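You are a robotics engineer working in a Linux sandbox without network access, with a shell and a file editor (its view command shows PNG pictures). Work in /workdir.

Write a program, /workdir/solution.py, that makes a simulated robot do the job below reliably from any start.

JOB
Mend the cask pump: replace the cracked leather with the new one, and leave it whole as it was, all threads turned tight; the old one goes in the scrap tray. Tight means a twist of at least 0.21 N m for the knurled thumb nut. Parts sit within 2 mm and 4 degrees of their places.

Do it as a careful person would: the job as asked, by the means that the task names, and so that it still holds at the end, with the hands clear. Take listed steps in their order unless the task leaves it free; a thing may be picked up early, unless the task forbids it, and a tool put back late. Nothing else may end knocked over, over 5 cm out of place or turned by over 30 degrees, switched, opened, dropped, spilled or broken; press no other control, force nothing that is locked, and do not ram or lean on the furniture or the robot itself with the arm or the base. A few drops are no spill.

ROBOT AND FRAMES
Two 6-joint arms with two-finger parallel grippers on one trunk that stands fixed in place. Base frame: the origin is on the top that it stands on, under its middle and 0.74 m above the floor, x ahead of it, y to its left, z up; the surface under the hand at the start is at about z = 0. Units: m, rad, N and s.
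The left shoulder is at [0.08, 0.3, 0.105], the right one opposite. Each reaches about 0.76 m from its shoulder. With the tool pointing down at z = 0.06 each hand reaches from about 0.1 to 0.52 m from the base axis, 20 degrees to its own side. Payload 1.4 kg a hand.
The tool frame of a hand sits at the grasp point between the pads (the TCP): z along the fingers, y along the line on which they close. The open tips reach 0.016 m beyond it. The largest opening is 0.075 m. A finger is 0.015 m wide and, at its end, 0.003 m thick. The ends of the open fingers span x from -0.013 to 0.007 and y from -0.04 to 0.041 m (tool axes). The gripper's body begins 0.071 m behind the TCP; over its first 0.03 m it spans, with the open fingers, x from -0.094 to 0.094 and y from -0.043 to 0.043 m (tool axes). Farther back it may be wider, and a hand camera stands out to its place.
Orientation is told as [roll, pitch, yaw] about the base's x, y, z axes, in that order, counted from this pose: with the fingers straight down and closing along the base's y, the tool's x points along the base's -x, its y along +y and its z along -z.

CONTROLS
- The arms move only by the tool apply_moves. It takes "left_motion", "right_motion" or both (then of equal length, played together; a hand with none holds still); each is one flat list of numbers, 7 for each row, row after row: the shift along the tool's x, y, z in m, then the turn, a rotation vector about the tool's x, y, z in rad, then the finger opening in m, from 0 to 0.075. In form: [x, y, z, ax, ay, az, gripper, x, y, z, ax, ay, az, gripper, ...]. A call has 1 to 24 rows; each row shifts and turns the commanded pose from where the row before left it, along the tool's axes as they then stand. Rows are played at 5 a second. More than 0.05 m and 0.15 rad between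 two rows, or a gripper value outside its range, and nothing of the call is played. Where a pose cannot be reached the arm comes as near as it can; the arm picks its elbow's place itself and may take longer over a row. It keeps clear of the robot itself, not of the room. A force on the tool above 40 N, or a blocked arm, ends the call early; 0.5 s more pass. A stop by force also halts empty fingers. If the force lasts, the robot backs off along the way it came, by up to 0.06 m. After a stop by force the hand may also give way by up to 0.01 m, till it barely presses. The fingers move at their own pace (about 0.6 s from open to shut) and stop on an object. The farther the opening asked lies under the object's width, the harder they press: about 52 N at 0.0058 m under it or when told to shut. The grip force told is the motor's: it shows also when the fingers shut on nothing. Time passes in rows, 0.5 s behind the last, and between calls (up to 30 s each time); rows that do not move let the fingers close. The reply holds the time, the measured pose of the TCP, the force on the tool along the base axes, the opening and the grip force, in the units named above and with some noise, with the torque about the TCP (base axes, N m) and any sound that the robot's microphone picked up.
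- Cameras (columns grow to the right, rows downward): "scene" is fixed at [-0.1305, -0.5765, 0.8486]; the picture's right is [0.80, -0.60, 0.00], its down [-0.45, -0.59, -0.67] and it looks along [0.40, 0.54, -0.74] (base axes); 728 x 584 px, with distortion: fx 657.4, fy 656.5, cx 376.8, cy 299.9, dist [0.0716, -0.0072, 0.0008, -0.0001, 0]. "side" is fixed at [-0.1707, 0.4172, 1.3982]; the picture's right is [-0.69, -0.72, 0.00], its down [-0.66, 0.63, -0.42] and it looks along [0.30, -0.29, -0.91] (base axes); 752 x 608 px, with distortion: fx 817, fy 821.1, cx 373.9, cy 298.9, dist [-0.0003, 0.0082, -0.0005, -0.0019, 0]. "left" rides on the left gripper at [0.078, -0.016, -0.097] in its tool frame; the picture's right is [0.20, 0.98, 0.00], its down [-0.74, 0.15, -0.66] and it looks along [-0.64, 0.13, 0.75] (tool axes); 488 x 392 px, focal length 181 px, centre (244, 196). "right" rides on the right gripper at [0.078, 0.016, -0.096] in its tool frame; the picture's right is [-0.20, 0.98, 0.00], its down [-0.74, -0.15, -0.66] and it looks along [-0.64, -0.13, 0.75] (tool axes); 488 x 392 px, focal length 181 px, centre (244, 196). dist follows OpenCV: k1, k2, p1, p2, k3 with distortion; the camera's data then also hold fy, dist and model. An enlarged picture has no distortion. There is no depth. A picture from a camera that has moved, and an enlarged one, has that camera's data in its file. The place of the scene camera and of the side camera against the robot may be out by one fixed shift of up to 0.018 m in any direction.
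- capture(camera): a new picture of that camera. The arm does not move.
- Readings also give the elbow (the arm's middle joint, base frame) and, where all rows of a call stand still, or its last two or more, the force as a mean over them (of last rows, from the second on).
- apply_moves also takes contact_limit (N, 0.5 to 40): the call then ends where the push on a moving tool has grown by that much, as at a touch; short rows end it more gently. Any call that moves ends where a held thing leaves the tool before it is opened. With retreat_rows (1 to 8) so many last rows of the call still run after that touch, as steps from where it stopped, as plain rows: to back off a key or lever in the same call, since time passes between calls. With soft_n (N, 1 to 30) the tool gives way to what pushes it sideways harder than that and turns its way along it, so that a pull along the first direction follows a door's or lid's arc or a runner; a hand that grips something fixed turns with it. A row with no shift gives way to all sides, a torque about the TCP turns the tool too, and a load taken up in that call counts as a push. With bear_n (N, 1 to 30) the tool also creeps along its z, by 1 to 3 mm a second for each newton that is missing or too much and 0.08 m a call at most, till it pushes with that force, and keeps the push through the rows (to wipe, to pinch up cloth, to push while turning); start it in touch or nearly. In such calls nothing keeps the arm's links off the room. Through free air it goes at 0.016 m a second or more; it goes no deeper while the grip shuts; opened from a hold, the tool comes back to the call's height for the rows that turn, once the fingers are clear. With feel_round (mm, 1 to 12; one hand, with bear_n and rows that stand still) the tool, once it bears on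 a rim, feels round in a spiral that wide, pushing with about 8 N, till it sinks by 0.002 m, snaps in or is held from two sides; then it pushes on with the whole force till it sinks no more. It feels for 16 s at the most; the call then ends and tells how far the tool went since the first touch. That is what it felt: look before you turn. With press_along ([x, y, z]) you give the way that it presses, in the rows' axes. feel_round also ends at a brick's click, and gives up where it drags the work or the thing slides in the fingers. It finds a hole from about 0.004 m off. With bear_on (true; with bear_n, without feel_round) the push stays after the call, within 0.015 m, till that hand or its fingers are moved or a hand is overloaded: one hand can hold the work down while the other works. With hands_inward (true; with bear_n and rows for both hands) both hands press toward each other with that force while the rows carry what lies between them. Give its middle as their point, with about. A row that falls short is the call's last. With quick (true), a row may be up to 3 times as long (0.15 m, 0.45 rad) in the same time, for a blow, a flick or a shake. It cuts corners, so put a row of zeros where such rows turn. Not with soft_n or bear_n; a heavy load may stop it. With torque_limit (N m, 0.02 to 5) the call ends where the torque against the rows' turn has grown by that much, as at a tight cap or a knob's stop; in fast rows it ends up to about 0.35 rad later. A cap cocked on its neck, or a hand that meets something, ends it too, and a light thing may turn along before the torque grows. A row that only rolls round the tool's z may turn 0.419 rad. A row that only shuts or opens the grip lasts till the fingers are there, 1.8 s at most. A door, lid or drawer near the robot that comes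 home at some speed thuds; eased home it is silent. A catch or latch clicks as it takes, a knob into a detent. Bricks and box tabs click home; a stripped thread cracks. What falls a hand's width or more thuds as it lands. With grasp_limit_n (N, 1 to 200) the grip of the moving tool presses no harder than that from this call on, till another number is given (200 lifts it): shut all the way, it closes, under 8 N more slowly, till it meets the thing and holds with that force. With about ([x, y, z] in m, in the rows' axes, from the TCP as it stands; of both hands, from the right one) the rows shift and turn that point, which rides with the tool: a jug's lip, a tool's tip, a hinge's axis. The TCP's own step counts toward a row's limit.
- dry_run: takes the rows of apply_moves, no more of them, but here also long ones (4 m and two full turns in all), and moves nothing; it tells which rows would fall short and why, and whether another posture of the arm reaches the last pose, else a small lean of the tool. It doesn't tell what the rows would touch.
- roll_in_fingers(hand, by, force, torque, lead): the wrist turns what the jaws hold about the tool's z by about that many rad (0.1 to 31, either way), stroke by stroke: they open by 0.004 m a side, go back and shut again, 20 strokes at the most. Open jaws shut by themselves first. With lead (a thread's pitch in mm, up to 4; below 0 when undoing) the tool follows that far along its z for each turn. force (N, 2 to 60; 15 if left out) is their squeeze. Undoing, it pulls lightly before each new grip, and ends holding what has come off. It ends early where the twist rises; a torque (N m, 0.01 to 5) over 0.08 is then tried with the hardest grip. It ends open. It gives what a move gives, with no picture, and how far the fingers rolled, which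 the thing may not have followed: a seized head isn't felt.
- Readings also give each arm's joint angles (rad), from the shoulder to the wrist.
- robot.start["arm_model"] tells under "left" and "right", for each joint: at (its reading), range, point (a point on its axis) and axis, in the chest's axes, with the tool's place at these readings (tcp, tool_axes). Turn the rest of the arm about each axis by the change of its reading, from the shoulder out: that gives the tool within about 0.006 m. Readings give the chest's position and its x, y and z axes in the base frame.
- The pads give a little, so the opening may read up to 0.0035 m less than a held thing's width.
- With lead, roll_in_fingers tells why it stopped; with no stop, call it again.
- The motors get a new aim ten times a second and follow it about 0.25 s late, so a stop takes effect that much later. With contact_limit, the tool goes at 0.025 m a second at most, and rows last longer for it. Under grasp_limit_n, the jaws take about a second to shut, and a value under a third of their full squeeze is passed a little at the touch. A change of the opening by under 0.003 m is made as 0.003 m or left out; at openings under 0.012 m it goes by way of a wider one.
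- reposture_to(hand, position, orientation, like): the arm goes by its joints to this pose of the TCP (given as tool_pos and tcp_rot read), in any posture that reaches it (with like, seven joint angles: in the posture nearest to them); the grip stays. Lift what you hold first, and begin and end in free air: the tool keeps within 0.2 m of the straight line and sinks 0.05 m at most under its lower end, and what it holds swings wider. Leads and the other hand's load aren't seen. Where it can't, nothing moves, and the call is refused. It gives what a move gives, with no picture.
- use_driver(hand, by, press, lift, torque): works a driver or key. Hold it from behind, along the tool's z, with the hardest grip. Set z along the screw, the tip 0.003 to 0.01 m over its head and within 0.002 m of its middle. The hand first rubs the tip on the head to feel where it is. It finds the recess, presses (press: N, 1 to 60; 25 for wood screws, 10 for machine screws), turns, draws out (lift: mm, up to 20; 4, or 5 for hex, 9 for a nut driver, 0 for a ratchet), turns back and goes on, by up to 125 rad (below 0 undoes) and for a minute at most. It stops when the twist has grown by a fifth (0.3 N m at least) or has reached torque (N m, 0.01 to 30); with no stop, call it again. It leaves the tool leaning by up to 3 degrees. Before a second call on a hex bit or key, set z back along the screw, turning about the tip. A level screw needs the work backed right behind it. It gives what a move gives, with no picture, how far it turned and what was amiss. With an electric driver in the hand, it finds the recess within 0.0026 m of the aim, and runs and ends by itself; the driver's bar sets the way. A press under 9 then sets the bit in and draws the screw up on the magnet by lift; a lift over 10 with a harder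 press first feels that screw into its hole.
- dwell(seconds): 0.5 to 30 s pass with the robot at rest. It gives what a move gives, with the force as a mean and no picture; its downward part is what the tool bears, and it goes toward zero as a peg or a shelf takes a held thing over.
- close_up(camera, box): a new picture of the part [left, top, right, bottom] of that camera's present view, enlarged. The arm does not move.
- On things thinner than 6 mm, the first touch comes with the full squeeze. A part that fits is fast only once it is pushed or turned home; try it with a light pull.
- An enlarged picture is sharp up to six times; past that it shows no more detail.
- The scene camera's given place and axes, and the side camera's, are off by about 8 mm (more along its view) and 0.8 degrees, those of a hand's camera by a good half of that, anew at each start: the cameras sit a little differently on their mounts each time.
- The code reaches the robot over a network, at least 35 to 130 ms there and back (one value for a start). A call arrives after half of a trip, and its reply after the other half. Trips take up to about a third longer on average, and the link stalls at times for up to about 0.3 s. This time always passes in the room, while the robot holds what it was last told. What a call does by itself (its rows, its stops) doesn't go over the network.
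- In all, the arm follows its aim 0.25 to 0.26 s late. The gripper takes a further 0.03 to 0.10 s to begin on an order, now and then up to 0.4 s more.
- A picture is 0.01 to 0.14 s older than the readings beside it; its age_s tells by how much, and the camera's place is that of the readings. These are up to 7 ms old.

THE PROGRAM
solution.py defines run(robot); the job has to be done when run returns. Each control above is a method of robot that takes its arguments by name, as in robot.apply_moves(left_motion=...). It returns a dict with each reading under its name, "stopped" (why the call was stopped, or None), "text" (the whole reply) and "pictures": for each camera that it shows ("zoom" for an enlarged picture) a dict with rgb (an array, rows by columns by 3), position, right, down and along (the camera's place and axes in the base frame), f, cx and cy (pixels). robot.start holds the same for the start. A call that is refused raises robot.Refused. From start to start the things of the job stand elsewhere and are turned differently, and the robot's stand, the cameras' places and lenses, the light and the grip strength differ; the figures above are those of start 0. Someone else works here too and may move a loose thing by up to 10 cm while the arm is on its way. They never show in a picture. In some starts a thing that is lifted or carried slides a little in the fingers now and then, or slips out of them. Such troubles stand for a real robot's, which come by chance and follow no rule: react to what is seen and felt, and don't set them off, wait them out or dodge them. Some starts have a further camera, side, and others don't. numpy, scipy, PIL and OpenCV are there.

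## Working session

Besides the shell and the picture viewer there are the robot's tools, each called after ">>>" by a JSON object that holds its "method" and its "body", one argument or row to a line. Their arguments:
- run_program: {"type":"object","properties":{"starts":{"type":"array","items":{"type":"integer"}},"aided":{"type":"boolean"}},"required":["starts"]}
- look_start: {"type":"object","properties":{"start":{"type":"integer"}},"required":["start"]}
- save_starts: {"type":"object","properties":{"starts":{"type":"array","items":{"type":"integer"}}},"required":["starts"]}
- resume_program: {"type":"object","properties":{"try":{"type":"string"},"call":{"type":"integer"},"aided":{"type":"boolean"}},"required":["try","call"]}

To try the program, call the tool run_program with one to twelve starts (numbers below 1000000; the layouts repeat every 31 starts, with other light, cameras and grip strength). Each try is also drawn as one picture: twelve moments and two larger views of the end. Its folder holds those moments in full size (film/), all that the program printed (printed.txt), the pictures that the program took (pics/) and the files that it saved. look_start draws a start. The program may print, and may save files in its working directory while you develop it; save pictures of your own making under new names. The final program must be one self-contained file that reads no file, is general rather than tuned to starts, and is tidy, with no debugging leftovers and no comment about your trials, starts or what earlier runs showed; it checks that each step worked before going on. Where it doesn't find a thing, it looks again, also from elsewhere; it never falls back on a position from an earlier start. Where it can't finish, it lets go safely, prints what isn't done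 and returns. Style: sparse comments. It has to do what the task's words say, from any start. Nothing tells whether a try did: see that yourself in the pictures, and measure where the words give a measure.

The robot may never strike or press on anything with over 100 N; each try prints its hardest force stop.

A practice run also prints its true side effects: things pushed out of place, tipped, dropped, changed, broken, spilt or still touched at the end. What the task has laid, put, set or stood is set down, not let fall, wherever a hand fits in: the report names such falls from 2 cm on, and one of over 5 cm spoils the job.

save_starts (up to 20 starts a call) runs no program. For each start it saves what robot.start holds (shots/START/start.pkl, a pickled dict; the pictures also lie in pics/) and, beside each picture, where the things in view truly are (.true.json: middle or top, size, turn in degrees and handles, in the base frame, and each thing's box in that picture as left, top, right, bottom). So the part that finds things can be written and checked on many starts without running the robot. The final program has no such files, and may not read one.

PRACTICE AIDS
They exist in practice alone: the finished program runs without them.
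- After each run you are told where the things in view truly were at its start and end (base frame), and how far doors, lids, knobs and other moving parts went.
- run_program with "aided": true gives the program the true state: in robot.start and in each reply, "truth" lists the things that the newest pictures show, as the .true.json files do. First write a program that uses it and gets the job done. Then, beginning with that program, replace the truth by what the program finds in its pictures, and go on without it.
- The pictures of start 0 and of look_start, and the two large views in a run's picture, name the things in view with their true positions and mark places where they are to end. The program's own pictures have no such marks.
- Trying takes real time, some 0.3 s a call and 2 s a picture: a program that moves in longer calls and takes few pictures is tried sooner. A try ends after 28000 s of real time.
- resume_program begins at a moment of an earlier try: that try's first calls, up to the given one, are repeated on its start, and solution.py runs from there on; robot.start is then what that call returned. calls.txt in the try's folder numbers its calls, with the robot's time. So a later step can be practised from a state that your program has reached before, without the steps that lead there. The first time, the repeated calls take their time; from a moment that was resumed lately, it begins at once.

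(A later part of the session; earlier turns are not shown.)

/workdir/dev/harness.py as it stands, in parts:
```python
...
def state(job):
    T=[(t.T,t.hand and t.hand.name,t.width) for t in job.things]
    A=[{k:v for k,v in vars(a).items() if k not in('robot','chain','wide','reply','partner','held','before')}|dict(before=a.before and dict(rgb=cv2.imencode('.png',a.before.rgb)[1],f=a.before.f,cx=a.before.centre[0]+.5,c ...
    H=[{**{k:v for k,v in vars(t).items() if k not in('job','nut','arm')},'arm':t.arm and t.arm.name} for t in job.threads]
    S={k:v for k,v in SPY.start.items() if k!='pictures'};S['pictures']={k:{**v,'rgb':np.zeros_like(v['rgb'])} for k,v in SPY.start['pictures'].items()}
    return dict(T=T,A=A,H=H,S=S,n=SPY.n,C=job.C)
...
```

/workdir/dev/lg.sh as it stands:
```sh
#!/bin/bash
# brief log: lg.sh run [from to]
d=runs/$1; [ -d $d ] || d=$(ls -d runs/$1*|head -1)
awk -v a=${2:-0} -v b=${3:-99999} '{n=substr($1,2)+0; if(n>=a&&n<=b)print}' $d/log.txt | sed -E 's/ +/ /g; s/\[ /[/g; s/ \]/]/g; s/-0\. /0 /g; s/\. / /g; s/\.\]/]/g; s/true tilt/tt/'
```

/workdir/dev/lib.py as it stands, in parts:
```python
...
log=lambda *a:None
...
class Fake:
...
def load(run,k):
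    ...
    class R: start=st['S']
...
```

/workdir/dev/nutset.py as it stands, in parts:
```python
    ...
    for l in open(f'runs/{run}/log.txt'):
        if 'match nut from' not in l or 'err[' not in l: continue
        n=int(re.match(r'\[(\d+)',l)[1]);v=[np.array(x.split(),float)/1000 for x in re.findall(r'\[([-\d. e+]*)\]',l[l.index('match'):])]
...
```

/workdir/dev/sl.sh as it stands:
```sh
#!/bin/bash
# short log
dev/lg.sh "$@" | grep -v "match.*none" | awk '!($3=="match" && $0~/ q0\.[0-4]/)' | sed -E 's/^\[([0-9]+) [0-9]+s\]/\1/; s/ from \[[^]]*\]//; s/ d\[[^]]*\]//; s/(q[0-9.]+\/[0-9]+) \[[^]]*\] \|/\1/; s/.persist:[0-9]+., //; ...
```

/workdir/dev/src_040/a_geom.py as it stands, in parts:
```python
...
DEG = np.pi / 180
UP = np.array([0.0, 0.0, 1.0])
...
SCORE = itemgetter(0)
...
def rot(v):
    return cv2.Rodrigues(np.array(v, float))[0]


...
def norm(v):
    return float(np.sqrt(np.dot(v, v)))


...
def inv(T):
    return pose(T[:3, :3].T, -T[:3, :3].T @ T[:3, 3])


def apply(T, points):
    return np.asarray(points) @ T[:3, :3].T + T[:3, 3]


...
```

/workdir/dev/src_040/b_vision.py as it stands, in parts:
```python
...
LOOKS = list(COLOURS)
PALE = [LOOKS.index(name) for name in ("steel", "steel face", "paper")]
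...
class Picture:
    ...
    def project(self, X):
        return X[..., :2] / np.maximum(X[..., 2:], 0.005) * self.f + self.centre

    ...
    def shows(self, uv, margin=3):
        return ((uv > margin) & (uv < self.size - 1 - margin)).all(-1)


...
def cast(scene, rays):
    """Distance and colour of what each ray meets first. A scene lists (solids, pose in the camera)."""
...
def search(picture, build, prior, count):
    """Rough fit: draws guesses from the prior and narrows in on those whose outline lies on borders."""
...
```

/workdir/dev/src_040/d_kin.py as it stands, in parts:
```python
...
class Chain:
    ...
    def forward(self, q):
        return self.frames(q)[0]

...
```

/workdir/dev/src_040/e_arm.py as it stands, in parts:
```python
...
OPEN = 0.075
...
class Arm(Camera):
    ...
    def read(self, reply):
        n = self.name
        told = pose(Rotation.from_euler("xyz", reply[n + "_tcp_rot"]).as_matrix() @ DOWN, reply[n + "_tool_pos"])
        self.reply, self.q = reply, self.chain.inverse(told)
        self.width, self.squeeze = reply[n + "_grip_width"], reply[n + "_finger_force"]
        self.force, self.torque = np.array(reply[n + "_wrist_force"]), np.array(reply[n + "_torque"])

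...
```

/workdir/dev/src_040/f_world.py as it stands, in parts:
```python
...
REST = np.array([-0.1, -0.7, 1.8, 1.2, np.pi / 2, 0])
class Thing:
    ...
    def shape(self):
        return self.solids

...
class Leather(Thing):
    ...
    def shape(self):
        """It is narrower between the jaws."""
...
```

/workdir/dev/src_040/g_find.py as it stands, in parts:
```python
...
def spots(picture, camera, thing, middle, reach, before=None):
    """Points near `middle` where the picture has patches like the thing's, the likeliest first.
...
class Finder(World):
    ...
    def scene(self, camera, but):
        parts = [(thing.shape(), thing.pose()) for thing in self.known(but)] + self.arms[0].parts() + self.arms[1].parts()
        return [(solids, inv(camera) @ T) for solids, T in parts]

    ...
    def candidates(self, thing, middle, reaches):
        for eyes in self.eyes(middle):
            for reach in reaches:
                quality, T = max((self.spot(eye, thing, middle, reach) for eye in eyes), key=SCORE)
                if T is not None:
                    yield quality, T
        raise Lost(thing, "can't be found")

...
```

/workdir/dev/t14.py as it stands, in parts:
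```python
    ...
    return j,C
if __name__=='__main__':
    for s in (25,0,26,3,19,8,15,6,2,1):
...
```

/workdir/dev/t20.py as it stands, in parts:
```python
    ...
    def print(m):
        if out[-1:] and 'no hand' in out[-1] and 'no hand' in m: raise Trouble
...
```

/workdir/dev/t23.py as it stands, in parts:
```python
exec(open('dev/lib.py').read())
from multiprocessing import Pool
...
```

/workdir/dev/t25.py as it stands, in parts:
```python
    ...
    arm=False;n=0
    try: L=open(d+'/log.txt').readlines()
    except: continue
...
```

View /workdir/dev/m.png

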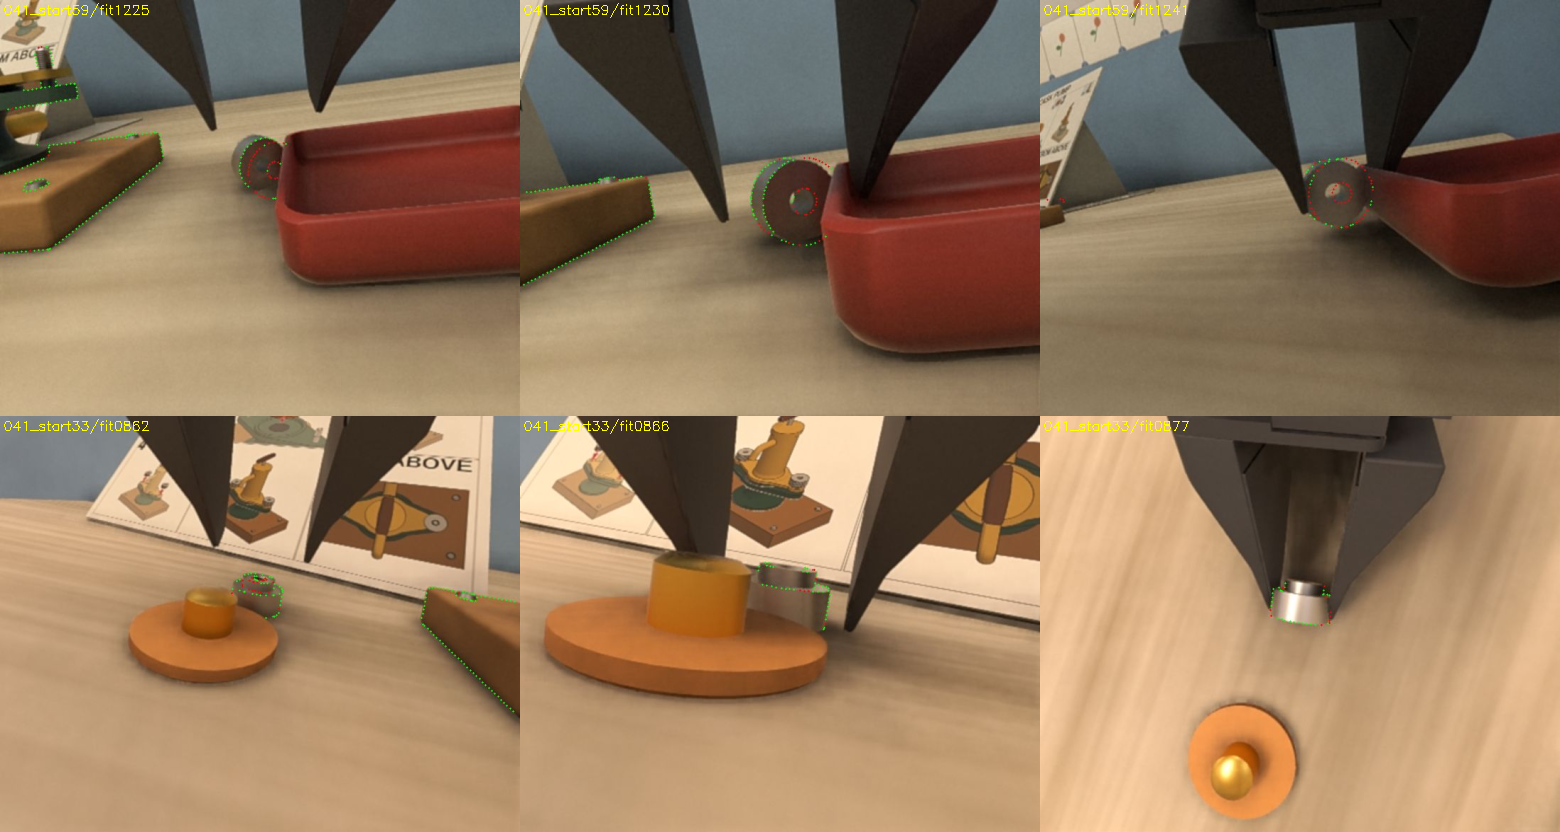

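```bash
cd /workdir && cat > dev/t26.py <<'E'
# crops around the true end position of a lost nut in the pictures taken during the search
exec(open('dev/lib.py').read())
import os,re
cases=[(33,(.215,.138,.012)),(44,(.536,-.152,.013)),(47,(.461,.398,.009)),(47,(.136,.316,.013)),(55,(.591,.009,.013)),(56,(.289,.294,.016)),(59,(.302,-.41,.013))]
rows=[]
for ci,(s,p) in enumerate(cases):
    d=f'runs/041_start{s}';L=open(d+'/log.txt').read().split('\n')
    T=[(int(l[1:].split()[0]),l) for l in L if 'TROUBLE' in l]
    I=[i for i,(n,l) in enumerate(T) if "be found" in l and "be found" not in T[i-1][1]]
    i=I[0 if ci==2 else -1];a,b=T[i-1][0],T[i][0];crops=[];seen=set()
    for f in sorted(glob.glob(d+'/pics/*.json'),key=lambda f:int(os.path.basename(f).split('_')[0])):
        n=int(os.path.basename(f).split('_')[0])
        if not a<n<=b or 'true' in f: continue
        j=json.load(open(f));R=np.array([j['right'],j['down'],j['along']]);v=R@(np.array(p)-j['position']);im=cv2.imread(f[:-4]+'png')
        u=v[:2]/v[2]*j['f']+[j['cx'],j['cy']];key=tuple(np.round(j['position'],2))
        if v[2]>0 and 0<u[0]<im.shape[1] and 0<u[1]<im.shape[0] and key not in seen:
            seen.add(key);k=190/(j['f']*.13/v[2]);c=cv2.warpAffine(im,np.array([[k,0,95-k*u[0]],[0,k,95-k*u[1]]]),(190,190),flags=cv2.INTER_CUBIC)
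            cv2.putText(c,f'{s}:{n} d{v[2]:.2f}',(2,12),0,.4,(0,255,255));crops.append(c)
    rows.append(np.hstack((crops+[np.zeros((190,190,3),np.uint8)]*7)[:6]))
    print(s,a,b,[re.sub(r'.*(q\d\.\d+).*',r'\1',l)+'@'+l[1:].split()[0] for l in L if ' match nut from' in l and a<int(l[1:].split()[0])<=b and 'err' in l and np.linalg.norm(np.array(re.search(r'err\[([^\]]*)',l)[1].split(),float))<25])
cv2.imwrite('dev/m.png',np.vstack(rows))
E
python dev/t26.py
```

```text
33 1327 1453 ['q0.54@1335', 'q0.53@1340', 'q0.56@1352', 'q0.54@1354', 'q0.54@1355', 'q0.53@1369', 'q0.55@1380', 'q0.54@1383', 'q0.57@1390', 'q0.54@1394', 'q0.56@1407', 'q0.53@1409', 'q0.54@1420', 'q0.52@1430', 'q0.55@1434', 'q0.54@1447']
44 1006 1157 []
47 821 980 []
47 1306 1463 ['q0.37@1420']
55 841 969 []
56 890 1030 []
59 1327 1373 []
```

View /workdir/dev/m.png

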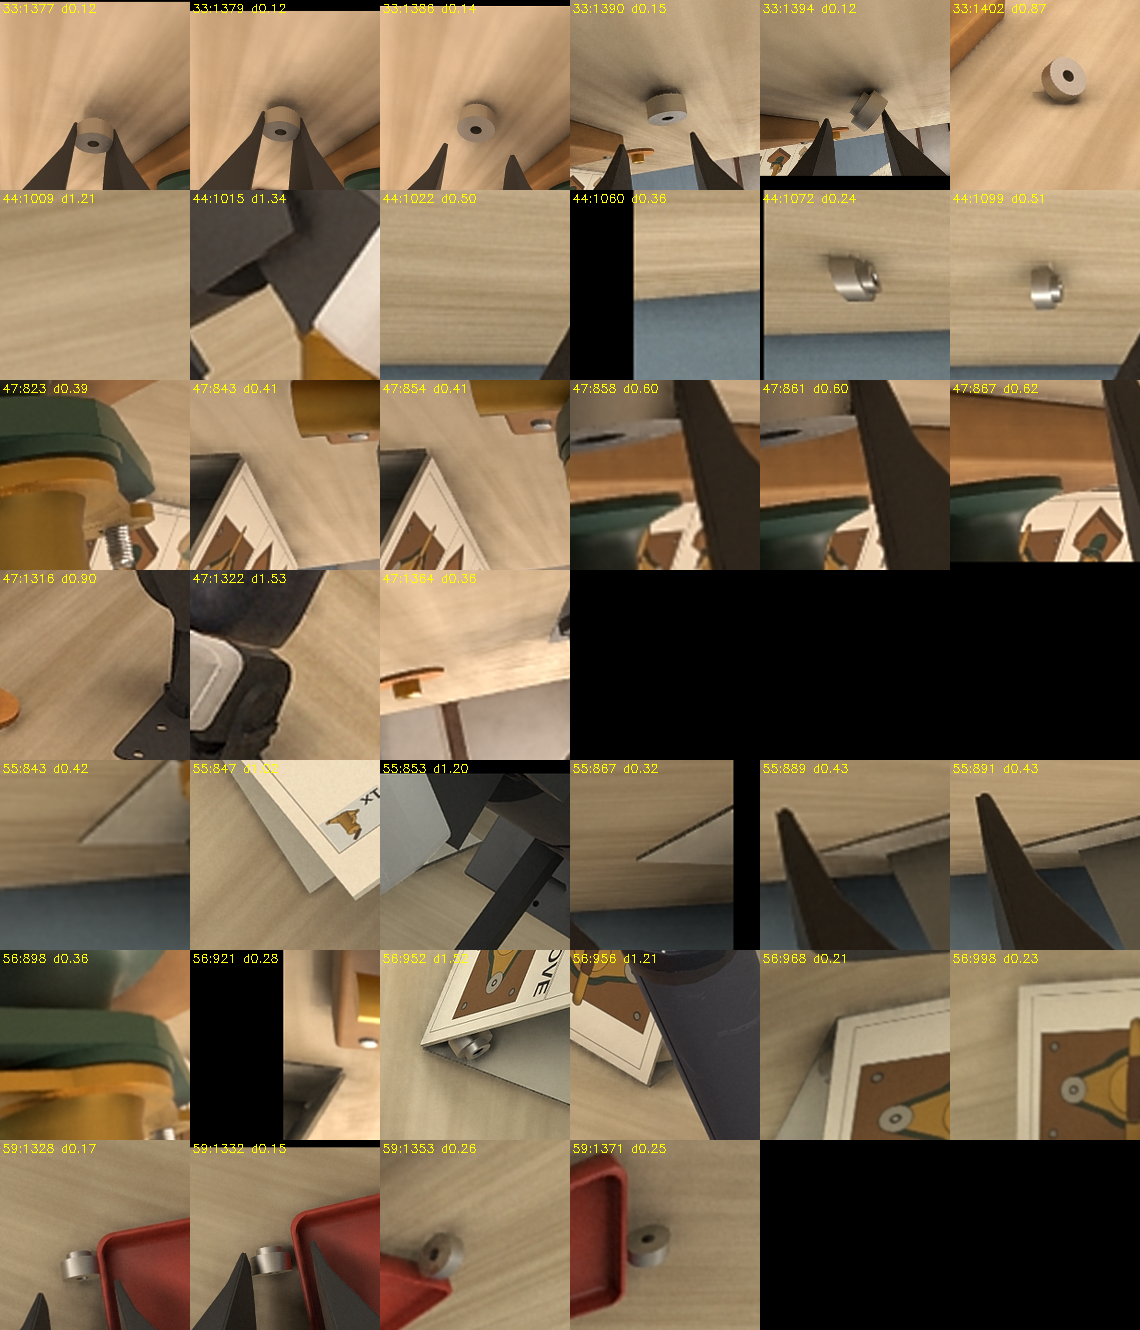

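```bash
cd /workdir && grep -c "capture\|close_up" runs/041_start44/calls.txt; ls runs/041_start44/pics/*.png | wc -l; ls runs/041_start44/pics/*.png | sed 's/.*\///' | sort -n | head -8 | tr '\n' ' '; W=150 dev/sl.sh 041_start33 1300 1340 | tail -12; python - <<'E'
s=open('dev/t26.py').read()
s=s.replace("""    for f in sorted(glob.glob(d+'/pics/*.json'),key=lambda f:int(os.path.basename(f).split('_')[0])):
        n=int(os.path.basename(f).split('_')[0])
        if not a<n<=b or 'true' in f: continue
""","""    for n,f in pics(d):
        if not a<n<=b: continue
""").replace("cases=[(33,(.215,.138,.012)),","cases=[").replace(",(59,(.302,-.41,.013))","").replace("ci==2","ci==1").replace("[:6]","[:7]")
open('dev/t26.py','w').write(s)
open('dev/lib.py','a').write('''
def pics(d):
    import os
    F=sorted(glob.glob(d+'/pics/*.png'),key=lambda f:int(os.path.basename(f).split('_')[0]))
    N=[int(l.split()[0]) for l in open(d+'/calls.txt') if 'capture' in l or 'close_up' in l]
    return list(zip(N,[f[:-3]+'json' for f in F[len(F)-len(N):]]))
def getpic(f):
    j=json.load(open(f));return Picture({**j,'rgb':cv2.imread(f[:-4]+'png')[...,::-1].copy()})
''')
E
python dev/t26.py
```

```text
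676
680
000_left.png 000_right.png 000_scene.png 000_side.png 002_zoom.png 004_zoom.png 005_zoom.png 006_zoom.png 1311 look l OK q1.00/100 nut q0.95/81 at[-135.9 33.5 5.4] lean 0.7 err[0.1 -0.5 -0.1] tt 1
1312 lowered nut [0.2 1.9 -0.1 9.5 7.1 3.4] [-1.1 2.7 8.2]
1318 look l OK q1.00/96 nut q0.83/95 at[-136.2 33.7 -0] lean 0.0 err[0.8 -0.3 -0.5] tt 0
1318 RECOVERED
1318 take nut right 0.97 102 45
1322 look r OK q0.94/173 nut q0.88/59 at[-136.9 35.6 0] lean 0.0 err[0.1 1.6 -0.5] tt 0
1324 look r OK q0.98/127 nut q0.89/82 at[-136.7 34.9 0.1] lean 0.0 err[0.3 0.9 -0.4] tt 0
1326 look r FAIL q0.93/91 nut q0.13/85 at[-136.8 35 0.1] lean 0.0 err[5.2 -3 -3.4] tt 47
1327 look r FAIL q0.97/89 nut q0.10/118 at[-136.6 34.8 0] lean 0.0 err[5.4 -3.3 -3.5] tt 47
1327 TROUBLE the nut isnt where it should be [go, fetch, take, pick, check, check_place]
1335 match nut q0.54 at [-148.4 13.9 13.2] lean 90 yaw -106 err[-4.3 -15.8 1.1] tt 47
1340 match nut q0.53 at [-149 15.8 13.9] lean 90 yaw -108 err[-4.8 -14 1.8] tt 47
44 1006 1157 []
47 821 980 []
47 1306 1463 ['q0.37@1420']
55 841 969 []
56 890 1030 []
```

View /workdir/dev/m.png

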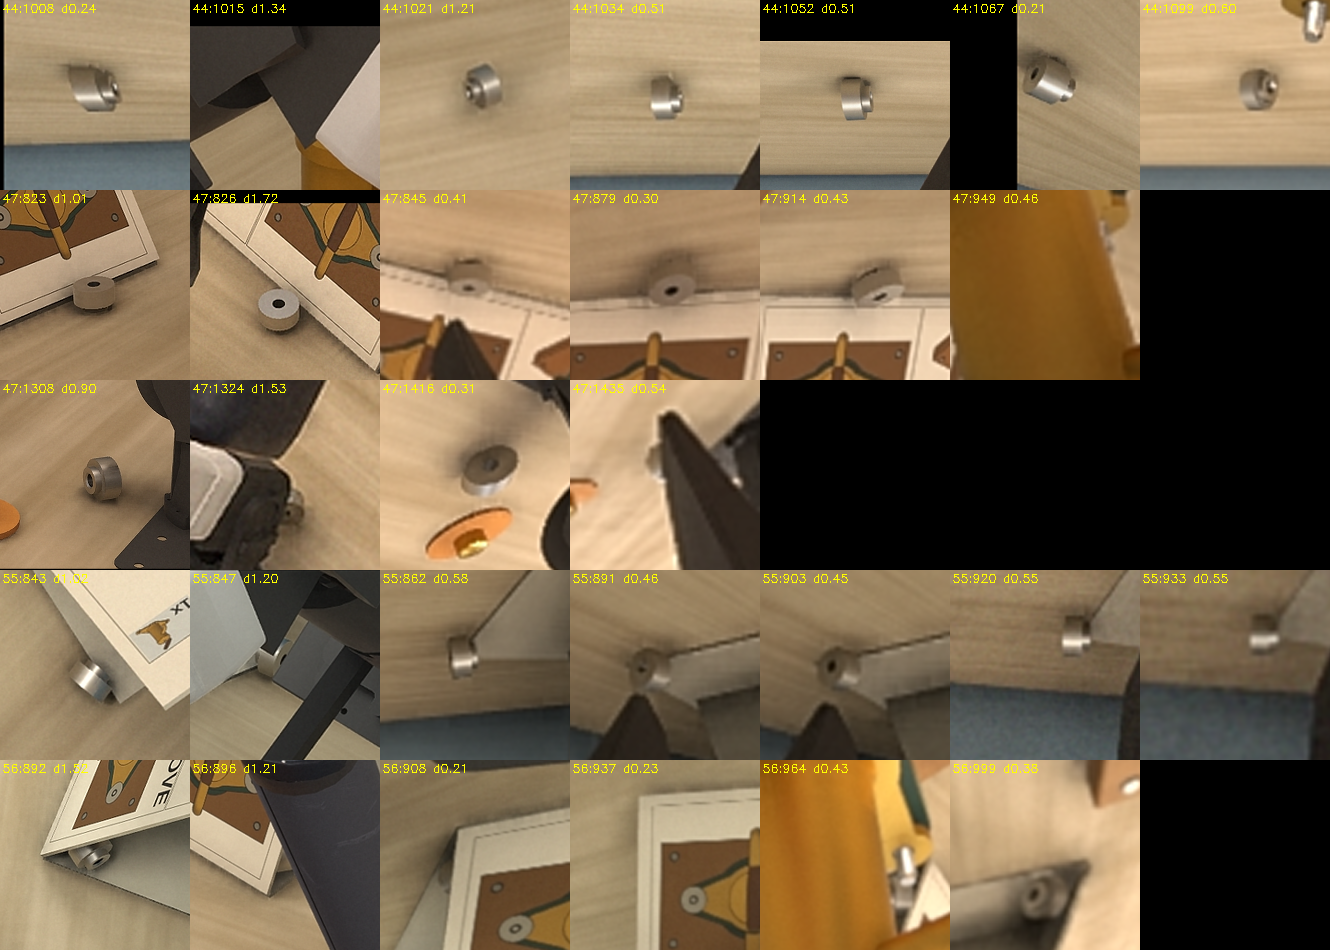

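```bash
cd /workdir && sed -n 1,250p src/b_vision.py
```

```text
# ---------------------------------------------------------------- fitting shapes to pictures

COLOURS = {
    "table": (185, 158, 120), "board": (160, 103, 52), "green": (45, 56, 42), "brass": (170, 116, 28),
    "steel": (145, 130, 115), "leather": (200, 122, 58), "cracked": (62, 44, 40), "hand": (58, 52, 48),
    "handle": (105, 62, 35), "tray": (160, 50, 35), "hole": (70, 60, 50), "paper": (215, 198, 175),
    "steel face": (150, 150, 150),
}
LOOKS = list(COLOURS)
PALE = [LOOKS.index(name) for name in ("steel", "steel face", "paper")]


def tint(rgb):
    """Brightness and two hues, as logarithms, so that differences don't depend on the light."""
    r, g, b = np.moveaxis(np.log(np.asarray(rgb, np.float32) + 14), -1, 0)
    return np.stack([0.12 * r + 0.2 * g + 0.03 * b, 1.6 * (r - g), g - b], -1)


TINTS = tint(list(COLOURS.values()))
ANY_BORDER = 0.22


class Solid:
    """A convex piece of one colour; `traced` tells whether its outline is exact enough to fit."""

    def __init__(self, points, look, traced=True):
        self.points = np.asarray(points, float) * MM
        self.look, self.traced = LOOKS.index(look), traced
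        hull = ConvexHull(self.points)
        _, first, face = np.unique(np.round(hull.equations, 5) + 0.0, axis=0,
                                   return_index=True, return_inverse=True)
        self.planes, face = hull.equations[first], face.ravel()
        edges = np.vstack([np.c_[np.delete(hull.simplices, k, 1), face, face[hull.neighbors[:, k]]]
                           for k in range(3)])
        self.edges = edges[edges[:, 2] < edges[:, 3]]
        self.middle = (self.points.min(0) + self.points.max(0)) / 2
        self.radius = np.linalg.norm(self.points - self.middle, axis=1).max()

    def hit(self, eye, rays):
        far = np.full(len(rays), np.inf)
        to = self.middle - eye
        near = np.flatnonzero(to @ to - (rays @ to) ** 2 < self.radius ** 2)
        if len(near):
            slope = rays[near] @ self.planes[:, :3].T + 1e-12
            t = -(self.planes[:, :3] @ eye + self.planes[:, 3]) / slope
            enter, leave = np.where(slope < 0, t, -1).max(1), np.where(slope > 0, t, 99).min(1)
            far[near] = np.where((enter < leave) & (enter > 0), enter, np.inf)
        return far

    def rim(self, eye):
        facing = self.planes[:, :3] @ eye + self.planes[:, 3] > 0
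        return self.edges[facing[self.edges[:, 2]] != facing[self.edges[:, 3]], :2]


class Picture:
    def __init__(self, data):
        self.rgb, self.f = np.asarray(data["rgb"]), float(data["f"])
        self.centre = np.array([data["cx"], data["cy"]], float) - 0.5
        if data.get("dist") is not None:
            lens = np.array([[self.f, 0, self.centre[0]], [0, data["fy"], self.centre[1]], [0, 0, 1]])
            plain = lens.copy()
            plain[1, 1] = self.f
            self.rgb = cv2.undistort(self.rgb, lens, np.array(data["dist"], float), None, plain)
        axes = Rotation.from_matrix(np.c_[data["right"], data["down"], data["along"]]).as_matrix()
        self.told = pose(axes, data["position"])
        self.size = np.array(self.rgb.shape[1::-1])
        self.smooth = cv2.GaussianBlur(self.rgb.astype(np.float32), (0, 0), 0.7)
        self.tints = tint(self.smooth)

    def project(self, X):
        return X[..., :2] / np.maximum(X[..., 2:], 0.005) * self.f + self.centre

    def rays(self, uv):
        d = np.c_[(uv - self.centre) / self.f, np.ones(len(uv))]
        return d / np.linalg.norm(d, axis=1, keepdims=True)

    def shows(self, uv, margin=3):
        return ((uv > margin) & (uv < self.size - 1 - margin)).all(-1)


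def sample(image, uv):
    return cv2.remap(image, uv.astype(np.float32), None, cv2.INTER_LINEAR, borderMode=cv2.BORDER_REPLICATE)


def cast(scene, rays):
    """Distance and colour of what each ray meets first. A scene lists (solids, pose in the camera)."""
    far, look = np.full(len(rays), np.inf), np.zeros(len(rays), int)
    for solids, T in scene:
        eye, local = inv(T)[:3, 3], rays @ T[:3, :3]
        for solid in solids:
            t = solid.hit(eye, local)
            look[t < far] = solid.look
            far = np.minimum(far, t)
    return far, look


class Outline:
    """Points on the visible borders between colours of a scene's first `count` things."""

    def __init__(self, picture, scene, count, spacing=4.0):
        parts = [np.zeros((0, 12))]
        for k, (solids, T) in enumerate(scene[:count]):
            eye = inv(T)[:3, 3]
            for j, solid in enumerate(solids):
                if solid.traced:
                    points = self.trace(picture, solid, T, eye, spacing)
                    parts.append(np.c_[points, np.tile([k, j, solid.look], (len(points), 1)), np.zeros(len(points))])
        rows = np.vstack(parts)
        X, normal = rows[:, :3], rows[:, 3:5]
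        uv, own = picture.project(X), rows[:, 10].astype(int)
        probes = np.vstack([uv + d * normal for d in (-2, -0.3, 0.3, 2)])
        far, look = (a.reshape(4, -1) for a in cast(scene, picture.rays(probes)))
        distance = np.linalg.norm(X, axis=1)
        slack = distance / picture.f * 1.5
        keep = (look[0] == own) & (look[1] == own) & (look[2] != own) & (look[3] == look[2])
        keep &= (far[2] > distance - slack) & (far[1] > distance - 0.01)
        self.rows = rows[keep]
        self.picture, self.X, self.uv, self.normal = picture, X[keep], uv[keep], normal[keep]
        self.thing, self.solid = rows[keep, 8].astype(int), rows[keep, 9].astype(int)
        self.inner, self.outer = own[keep], look[2][keep]
        step = TINTS[self.outer] - TINTS[self.inner]
        self.step = step / np.square(step).sum(1, keepdims=True)
        self.pale = np.isin([self.inner, self.outer], PALE).any(0)
        self.pale &= self.inner != LOOKS.index("hole")

    @staticmethod
    def trace(picture, solid, T, eye, spacing):
        V = apply(T, solid.points)
        ends = solid.rim(eye)
        ends = ends[(V[ends, 2] > 0.01).all(1)]
        uv = picture.project(V)
        along = uv[ends[:, 1]] - uv[ends[:, 0]]
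        length = np.linalg.norm(along, axis=1) + 1e-9
        total = np.cumsum(length)
        if not len(total):
            return np.zeros((0, 8))
        at = np.arange(spacing / 2, min(total[-1], 20000), min(spacing, max(total[-1] / 16, 1)))
        e = np.searchsorted(total, at)
        t = 1 - (total[e] - at) / length[e]
        A, B = V[ends[e, 0]], V[ends[e, 1]]
        t = t * A[:, 2] / (t * A[:, 2] + (1 - t) * B[:, 2])
        X = A + t[:, None] * (B - A)
        plane = np.cross(A, B)
        normal = -plane[:, :2] * np.sign(plane @ V.mean(0))[:, None]
        normal /= np.linalg.norm(normal, axis=1, keepdims=True) + 1e-15
        return np.c_[X, normal, ends[e], t][picture.shows(picture.project(X))]

    def flow(self, twists):
        """How the points move in the picture with each unknown; twists: thing x unknown x 6."""
        w = twists[self.thing]
        dX = w[..., :3] + np.cross(w[..., 3:], self.X[:, None])
        X = self.X[:, None]
        return self.picture.f * (dX[..., :2] - X[..., :2] / X[..., 2:] * dX[..., 2:]) / X[..., 2:]

    def measure(self, reach):
        """Offset along each normal to the best matching border, and how well it matches."""
        if not len(self.uv):
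            return np.zeros(0), np.zeros(0)
        k = np.arange(-reach - 3, reach + 3.1, 0.5)
        line = self.uv[:, None] + k[:, None] * self.normal[:, None]
        side = self.normal[:, None, ::-1] * [1, -1]
        rgb = sum(sample(self.picture.smooth, line + s * side) for s in (-1.2, 0, 1.2)) / 3
        tints = tint(rgb)
        change = tints[:, 8:] - tints[:, :-8]
        match = np.where(self.pale[:, None], np.linalg.norm(change, axis=2) / ANY_BORDER - 0.1,
                         np.einsum("nkc,nc->nk", change, self.step))
        sharp = np.linalg.norm(rgb[:, 2:] - rgb[:, :-2], axis=2)
        before, here, after, k = sharp[:, 2:-4], sharp[:, 3:-3], sharp[:, 4:-2], k[4:-4]
        score = np.clip(match, 0, 0.8) + 0.1 * np.clip(match, 0, 2)
        score *= (here >= before) & (here >= after)
        best = (score * np.exp(-0.5 * (k / (reach + 1)) ** 2)).argmax(1)
        at = np.arange(len(best)), best
        fine = 0.25 * (after - before)[at] / np.maximum((2 * here - before - after)[at], 1e-6)
        return k[best] + np.clip(fine, -0.5, 0.5), np.clip((score[at] - 0.1) / 0.4, 0, 1)


def twists_of(build, x, count):
    here = [T for _, T in build(x)[:count]]
    out = np.zeros((count, len(x), 6))
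    for i, dx in enumerate(np.eye(len(x)) * 1e-5):
        for k, (_, T) in enumerate(build(x + dx)[:count]):
            out[k, i] = gap(np.eye(4), T @ inv(here[k])) / 1e-5
    return out


def search(picture, build, prior, count):
    """Rough fit: draws guesses from the prior and narrows in on those whose outline lies on borders."""
    rng = np.random.default_rng(0)
    x = np.zeros(len(prior))
    line = Outline(picture, build(x), count)
    if len(line.uv) < 12:
        return x
    some = rng.permutation(len(line.uv))[:200]
    flow = line.flow(twists_of(build, x, count))[some]
    normal, step = line.normal[some].astype(np.float32), line.step[some].astype(np.float32)
    root = np.linalg.cholesky(prior)
    flow = np.einsum("nic,ij->njc", flow, root)
    gram = np.einsum("nic,njc->ij", flow, flow) / len(some)
    flow = flow.transpose(1, 0, 2).reshape(len(x), -1)
    guesses = rng.normal(size=(2000, len(x))) * 1.2
    blur = np.clip(np.sqrt(np.trace(gram)) / 6, 1.2, 6)
    for _ in range(5):
        soft = cv2.GaussianBlur(picture.tints, (0, 0), blur)
        uv = line.uv[some] + (guesses @ flow).reshape(len(guesses), -1, 2)
        change = sum(sample(cv2.Sobel(soft, -1, 1 - a, a, scale=blur * 2.5 / 8), uv) * normal[:, a, None] for a in (0, 1))
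        match = np.where(line.pale[some], np.sqrt(np.einsum("gnc,gnc->gn", change, change)) / ANY_BORDER,
                         np.einsum("gnc,nc->gn", change, step))
        score = np.clip(match, -0.1, 0.6).mean(1) - 0.001 * np.square(guesses).sum(1)
        best = guesses[np.argsort(-score)[:30]]
        jitter = np.linalg.cholesky(np.linalg.inv(gram / blur ** 2 + 3 * np.eye(len(x))))
        guesses = np.vstack([best, np.repeat(best, 20, 0) + rng.normal(size=(600, len(x))) @ jitter.T * 0.7])
        blur = max(blur * 0.7, 1.0)
    return root @ best[0]


class Fit:
    """Finds x so that the scene build(x) lies on the picture; x is near 0 with covariance `prior`."""

    def __init__(self, picture, build, prior, count=1, rough=True):
        x = search(picture, build, prior, count) if rough else np.zeros(len(prior))
        firm = np.linalg.inv(prior)
        for reach in (7, 4, 2.5, 2):
            self.scene = build(x)
            line = Outline(picture, self.scene, count)
            offset, good = line.measure(reach)
            J = np.einsum("nic,nc->ni", line.flow(twists_of(build, x, count)), line.normal)
            dx = np.zeros(len(x))
            for scale in np.geomspace(reach / 2, max(reach / 6, 0.5), 6):
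                weight = good / (1 + ((offset - J @ dx) / scale) ** 2) / (2.0 + scale) ** 2
                self.information = J.T @ (J * weight[:, None])
                dx = np.linalg.solve(self.information + firm, J.T @ (weight * offset) - firm @ x)
            x = x + dx
        self.x, self.line, self.miss = x, line, offset - J @ dx
        self.cov = np.linalg.inv(self.information + firm)
        self.hits = (good > 0.2) & (np.abs(self.miss) < 1.3)
        self.scene = build(x)

    def quality(self, thing=0, least=20, faint=-1):
        """The share of a thing's outline that was found; borders of the colour `faint` are little missed."""
        own = self.line.thing == thing
        excused = 0.7 * (own & ~self.hits & (self.line.inner == faint)).sum()
        return self.hits[own].sum() / max(own.sum(), least) / (1 - excused / max(own.sum(), 1))

    def worst(self):
        return min((self.quality(k) for k in np.flatnonzero(np.bincount(self.line.thing) > 20)), default=0.0)
```

```bash
cd /workdir && cat > dev/spotset.py <<'E'
exec(open('dev/lib.py').read())
import re,os
END={('041_start33',1327):(.215,.138,.012),('041_start44',1006):(.536,-.152,.013),('041_start47',821):(.461,.398,.009),('041_start47',1306):(.136,.316,.013),('041_start55',841):(.591,.009,.013),('041_start56',890):(.289,.294,.016),('040_start25',646):(.35,.339,.016)}
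S=[]
for d in sorted(glob.glob('runs/041_*'))+['runs/040_start25','runs/040_start21']:
    run=d[5:]
    if not os.path.exists(d+'/state1.pkl'): continue
    k=2 if os.path.exists(d+'/state2.pkl') else 1
    job=load(run,k);C=pickle.loads(zlib.decompress(open(f'{d}/state{k}.pkl','rb').read()))['C']
    L=[(int(l[1:].split()[0]),l) for l in open(d+'/log.txt')]
    Q=[eval(l) for l in open(d+'/lags.txt')] if os.path.exists(d+'/lags.txt') else []
    P=pics(d)
    for i,(a,l) in enumerate(L):
        if not('TROUBLE' in l and ('dropped' in l or 'slipped' in l) or (run,a) in END and 'TROUBLE' in l): continue
        if run=='041_start59' and a>1230: continue
        b=next((n for n,x in L[i+1:] if ' take ' in x or 'turn up' in x or 'FAILED' in x or 'RECOV' in x),a+300)
        if (run,a) in END: p=END[run,a]-C
        else:
            M=[(float(m[1]),np.array(m[2].split(),float)/1000,int(m[3]),int(m[4])) for n,x in L if a<n<=b for m in [re.search(r'match nut.* q(\S+) at \[([^\]]*)\] lean (\d+) yaw (\S+)',x)] if m]
            if not M: continue
            q,p,le,yaw=max(M,key=SCORE);p=p+rot(UP*yaw*DEG)@rot([0,le*DEG,0])@UP*.01*(le!=90)
        seen=set()
        for n,f in P:
            if not a<n<=b: continue
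            pic=getpic(f);qs=[next((np.array(e[6]) for e in Q[::-1] if e[0]<n and e[1]==arm.name),REST) for arm in job.arms]
            eye=next((c for c in job.cameras if norm(c.wide.told[:3,3]-pic.told[:3,3])<.001),None)
            for arm,q in zip(job.arms,qs): arm.q=arm.aim=q
            if eye is None:
                if not Q: continue
                eye=min(job.arms,key=lambda r:norm((r.chain.forward(r.q)@r.told_mount)[:3,3]-pic.told[:3,3]))
            X=apply(inv(eye.camera()),p);key=(eye.name,*np.round(pic.told[:3,3],2),round(pic.f))
            if X[2]>0 and pic.shows(pic.project(X),8) and pic.size[0]/pic.f*X[2]>.36 and key not in seen:
                seen.add(key);S.append(dict(run=run,k=k,event=a,n=n,f=f,eye=eye.name,qs=qs,p=p))
pickle.dump(S,open('dev/spotset.pkl','wb'));print(len(S),len({(s['run'],s['event']) for s in S}),{e:sum(s['eye']==e for s in S) for e in('side','scene','left','right')})
E
cat > dev/t27.py <<'E'
exec(open('dev/lib.py').read())
from multiprocessing import Pool
cv2.setNumThreads(1)
S=pickle.load(open('dev/spotset.pkl','rb'))
def setup(s):
    job=load(s['run'],s['k'])
    for a in job.cameras: a.before=Picture({**a.before,'rgb':cv2.imdecode(a.before['rgb'],1)})
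    for arm,q in zip(job.arms,s['qs']): arm.q=arm.aim=q;arm.width=OPEN
    for n in job.nuts: n.missing=True
    eye=next(e for e in job.arms+job.cameras if e.name==s['eye'])
    return job,eye,getpic(s['f'])
def old(job,eye,picture,thing):
    camera=eye.camera();points=spots(picture,camera,thing,np.zeros(3),.45,eye.before)[:40]
    if not len(points): return points
    rays=apply(inv(camera),points);far=np.linalg.norm(rays,axis=1);met,look=cast(job.scene(camera,thing),rays/far[:,None])
    return points[(met>far-.12)&~np.isin(look,PALE+[LOOKS.index(n) for n in("hole","hand","brass")])]
def one(s):
    job,eye,pic=setup(s);t=job.nuts[0]
    P=old(job,eye,pic,t) if 'old' in sys.argv else job.spots(eye,pic,t,np.zeros(3),.45)
    X=apply(inv(eye.camera()),s['p']);u=pic.project(X)
    D=np.linalg.norm(pic.project(apply(inv(eye.camera()),P))-u,axis=1)*X[2]/pic.f if len(P) else np.array([])
    r=int(np.flatnonzero(D<.02)[0]) if (D<.02).any() else 99
    k=70/(pic.f*.08/X[2]);c=cv2.warpAffine(pic.rgb[...,::-1],np.array([[k,0,35-k*u[0]],[0,k,35-k*u[1]]]),(70,70),flags=cv2.INTER_CUBIC)
    return r,c
if __name__=='__main__':
    with Pool() as p: R=p.map(one,S)
    r=np.array([x[0] for x in R]);fx=np.array([s['eye'] in('side','scene') for s in S])
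    for n,m in(('fixed',fx),('hand',~fx)): print(n,m.sum(),[int((r[m]<k).sum()) for k in(1,2,3,5,10,20,99)])
    C=[]
    for i,(x,c) in enumerate(R):
        if x>=5: cv2.putText(c,f"{i}{S[i]['eye'][:2]} {x}",(1,9),0,.32,(0,255,255));C.append(c)
    C+=[np.zeros((70,70,3),np.uint8)]*(-len(C)%16);cv2.imwrite('dev/m.png',np.vstack([np.hstack(C[i:i+16]) for i in range(0,len(C),16)]))
E
export OMP_NUM_THREADS=1 OPENBLAS_NUM_THREADS=1; python dev/spotset.py && time python dev/t27.py old
```

```text
258 51 {'side': 70, 'scene': 70, 'left': 50, 'right': 68}
fixed 140 [54, 68, 71, 74, 78, 80, 80]
hand 118 [5, 7, 9, 13, 20, 54, 54]
real	0m15.256s
user	0m27.023s
sys	0m1.953s
```

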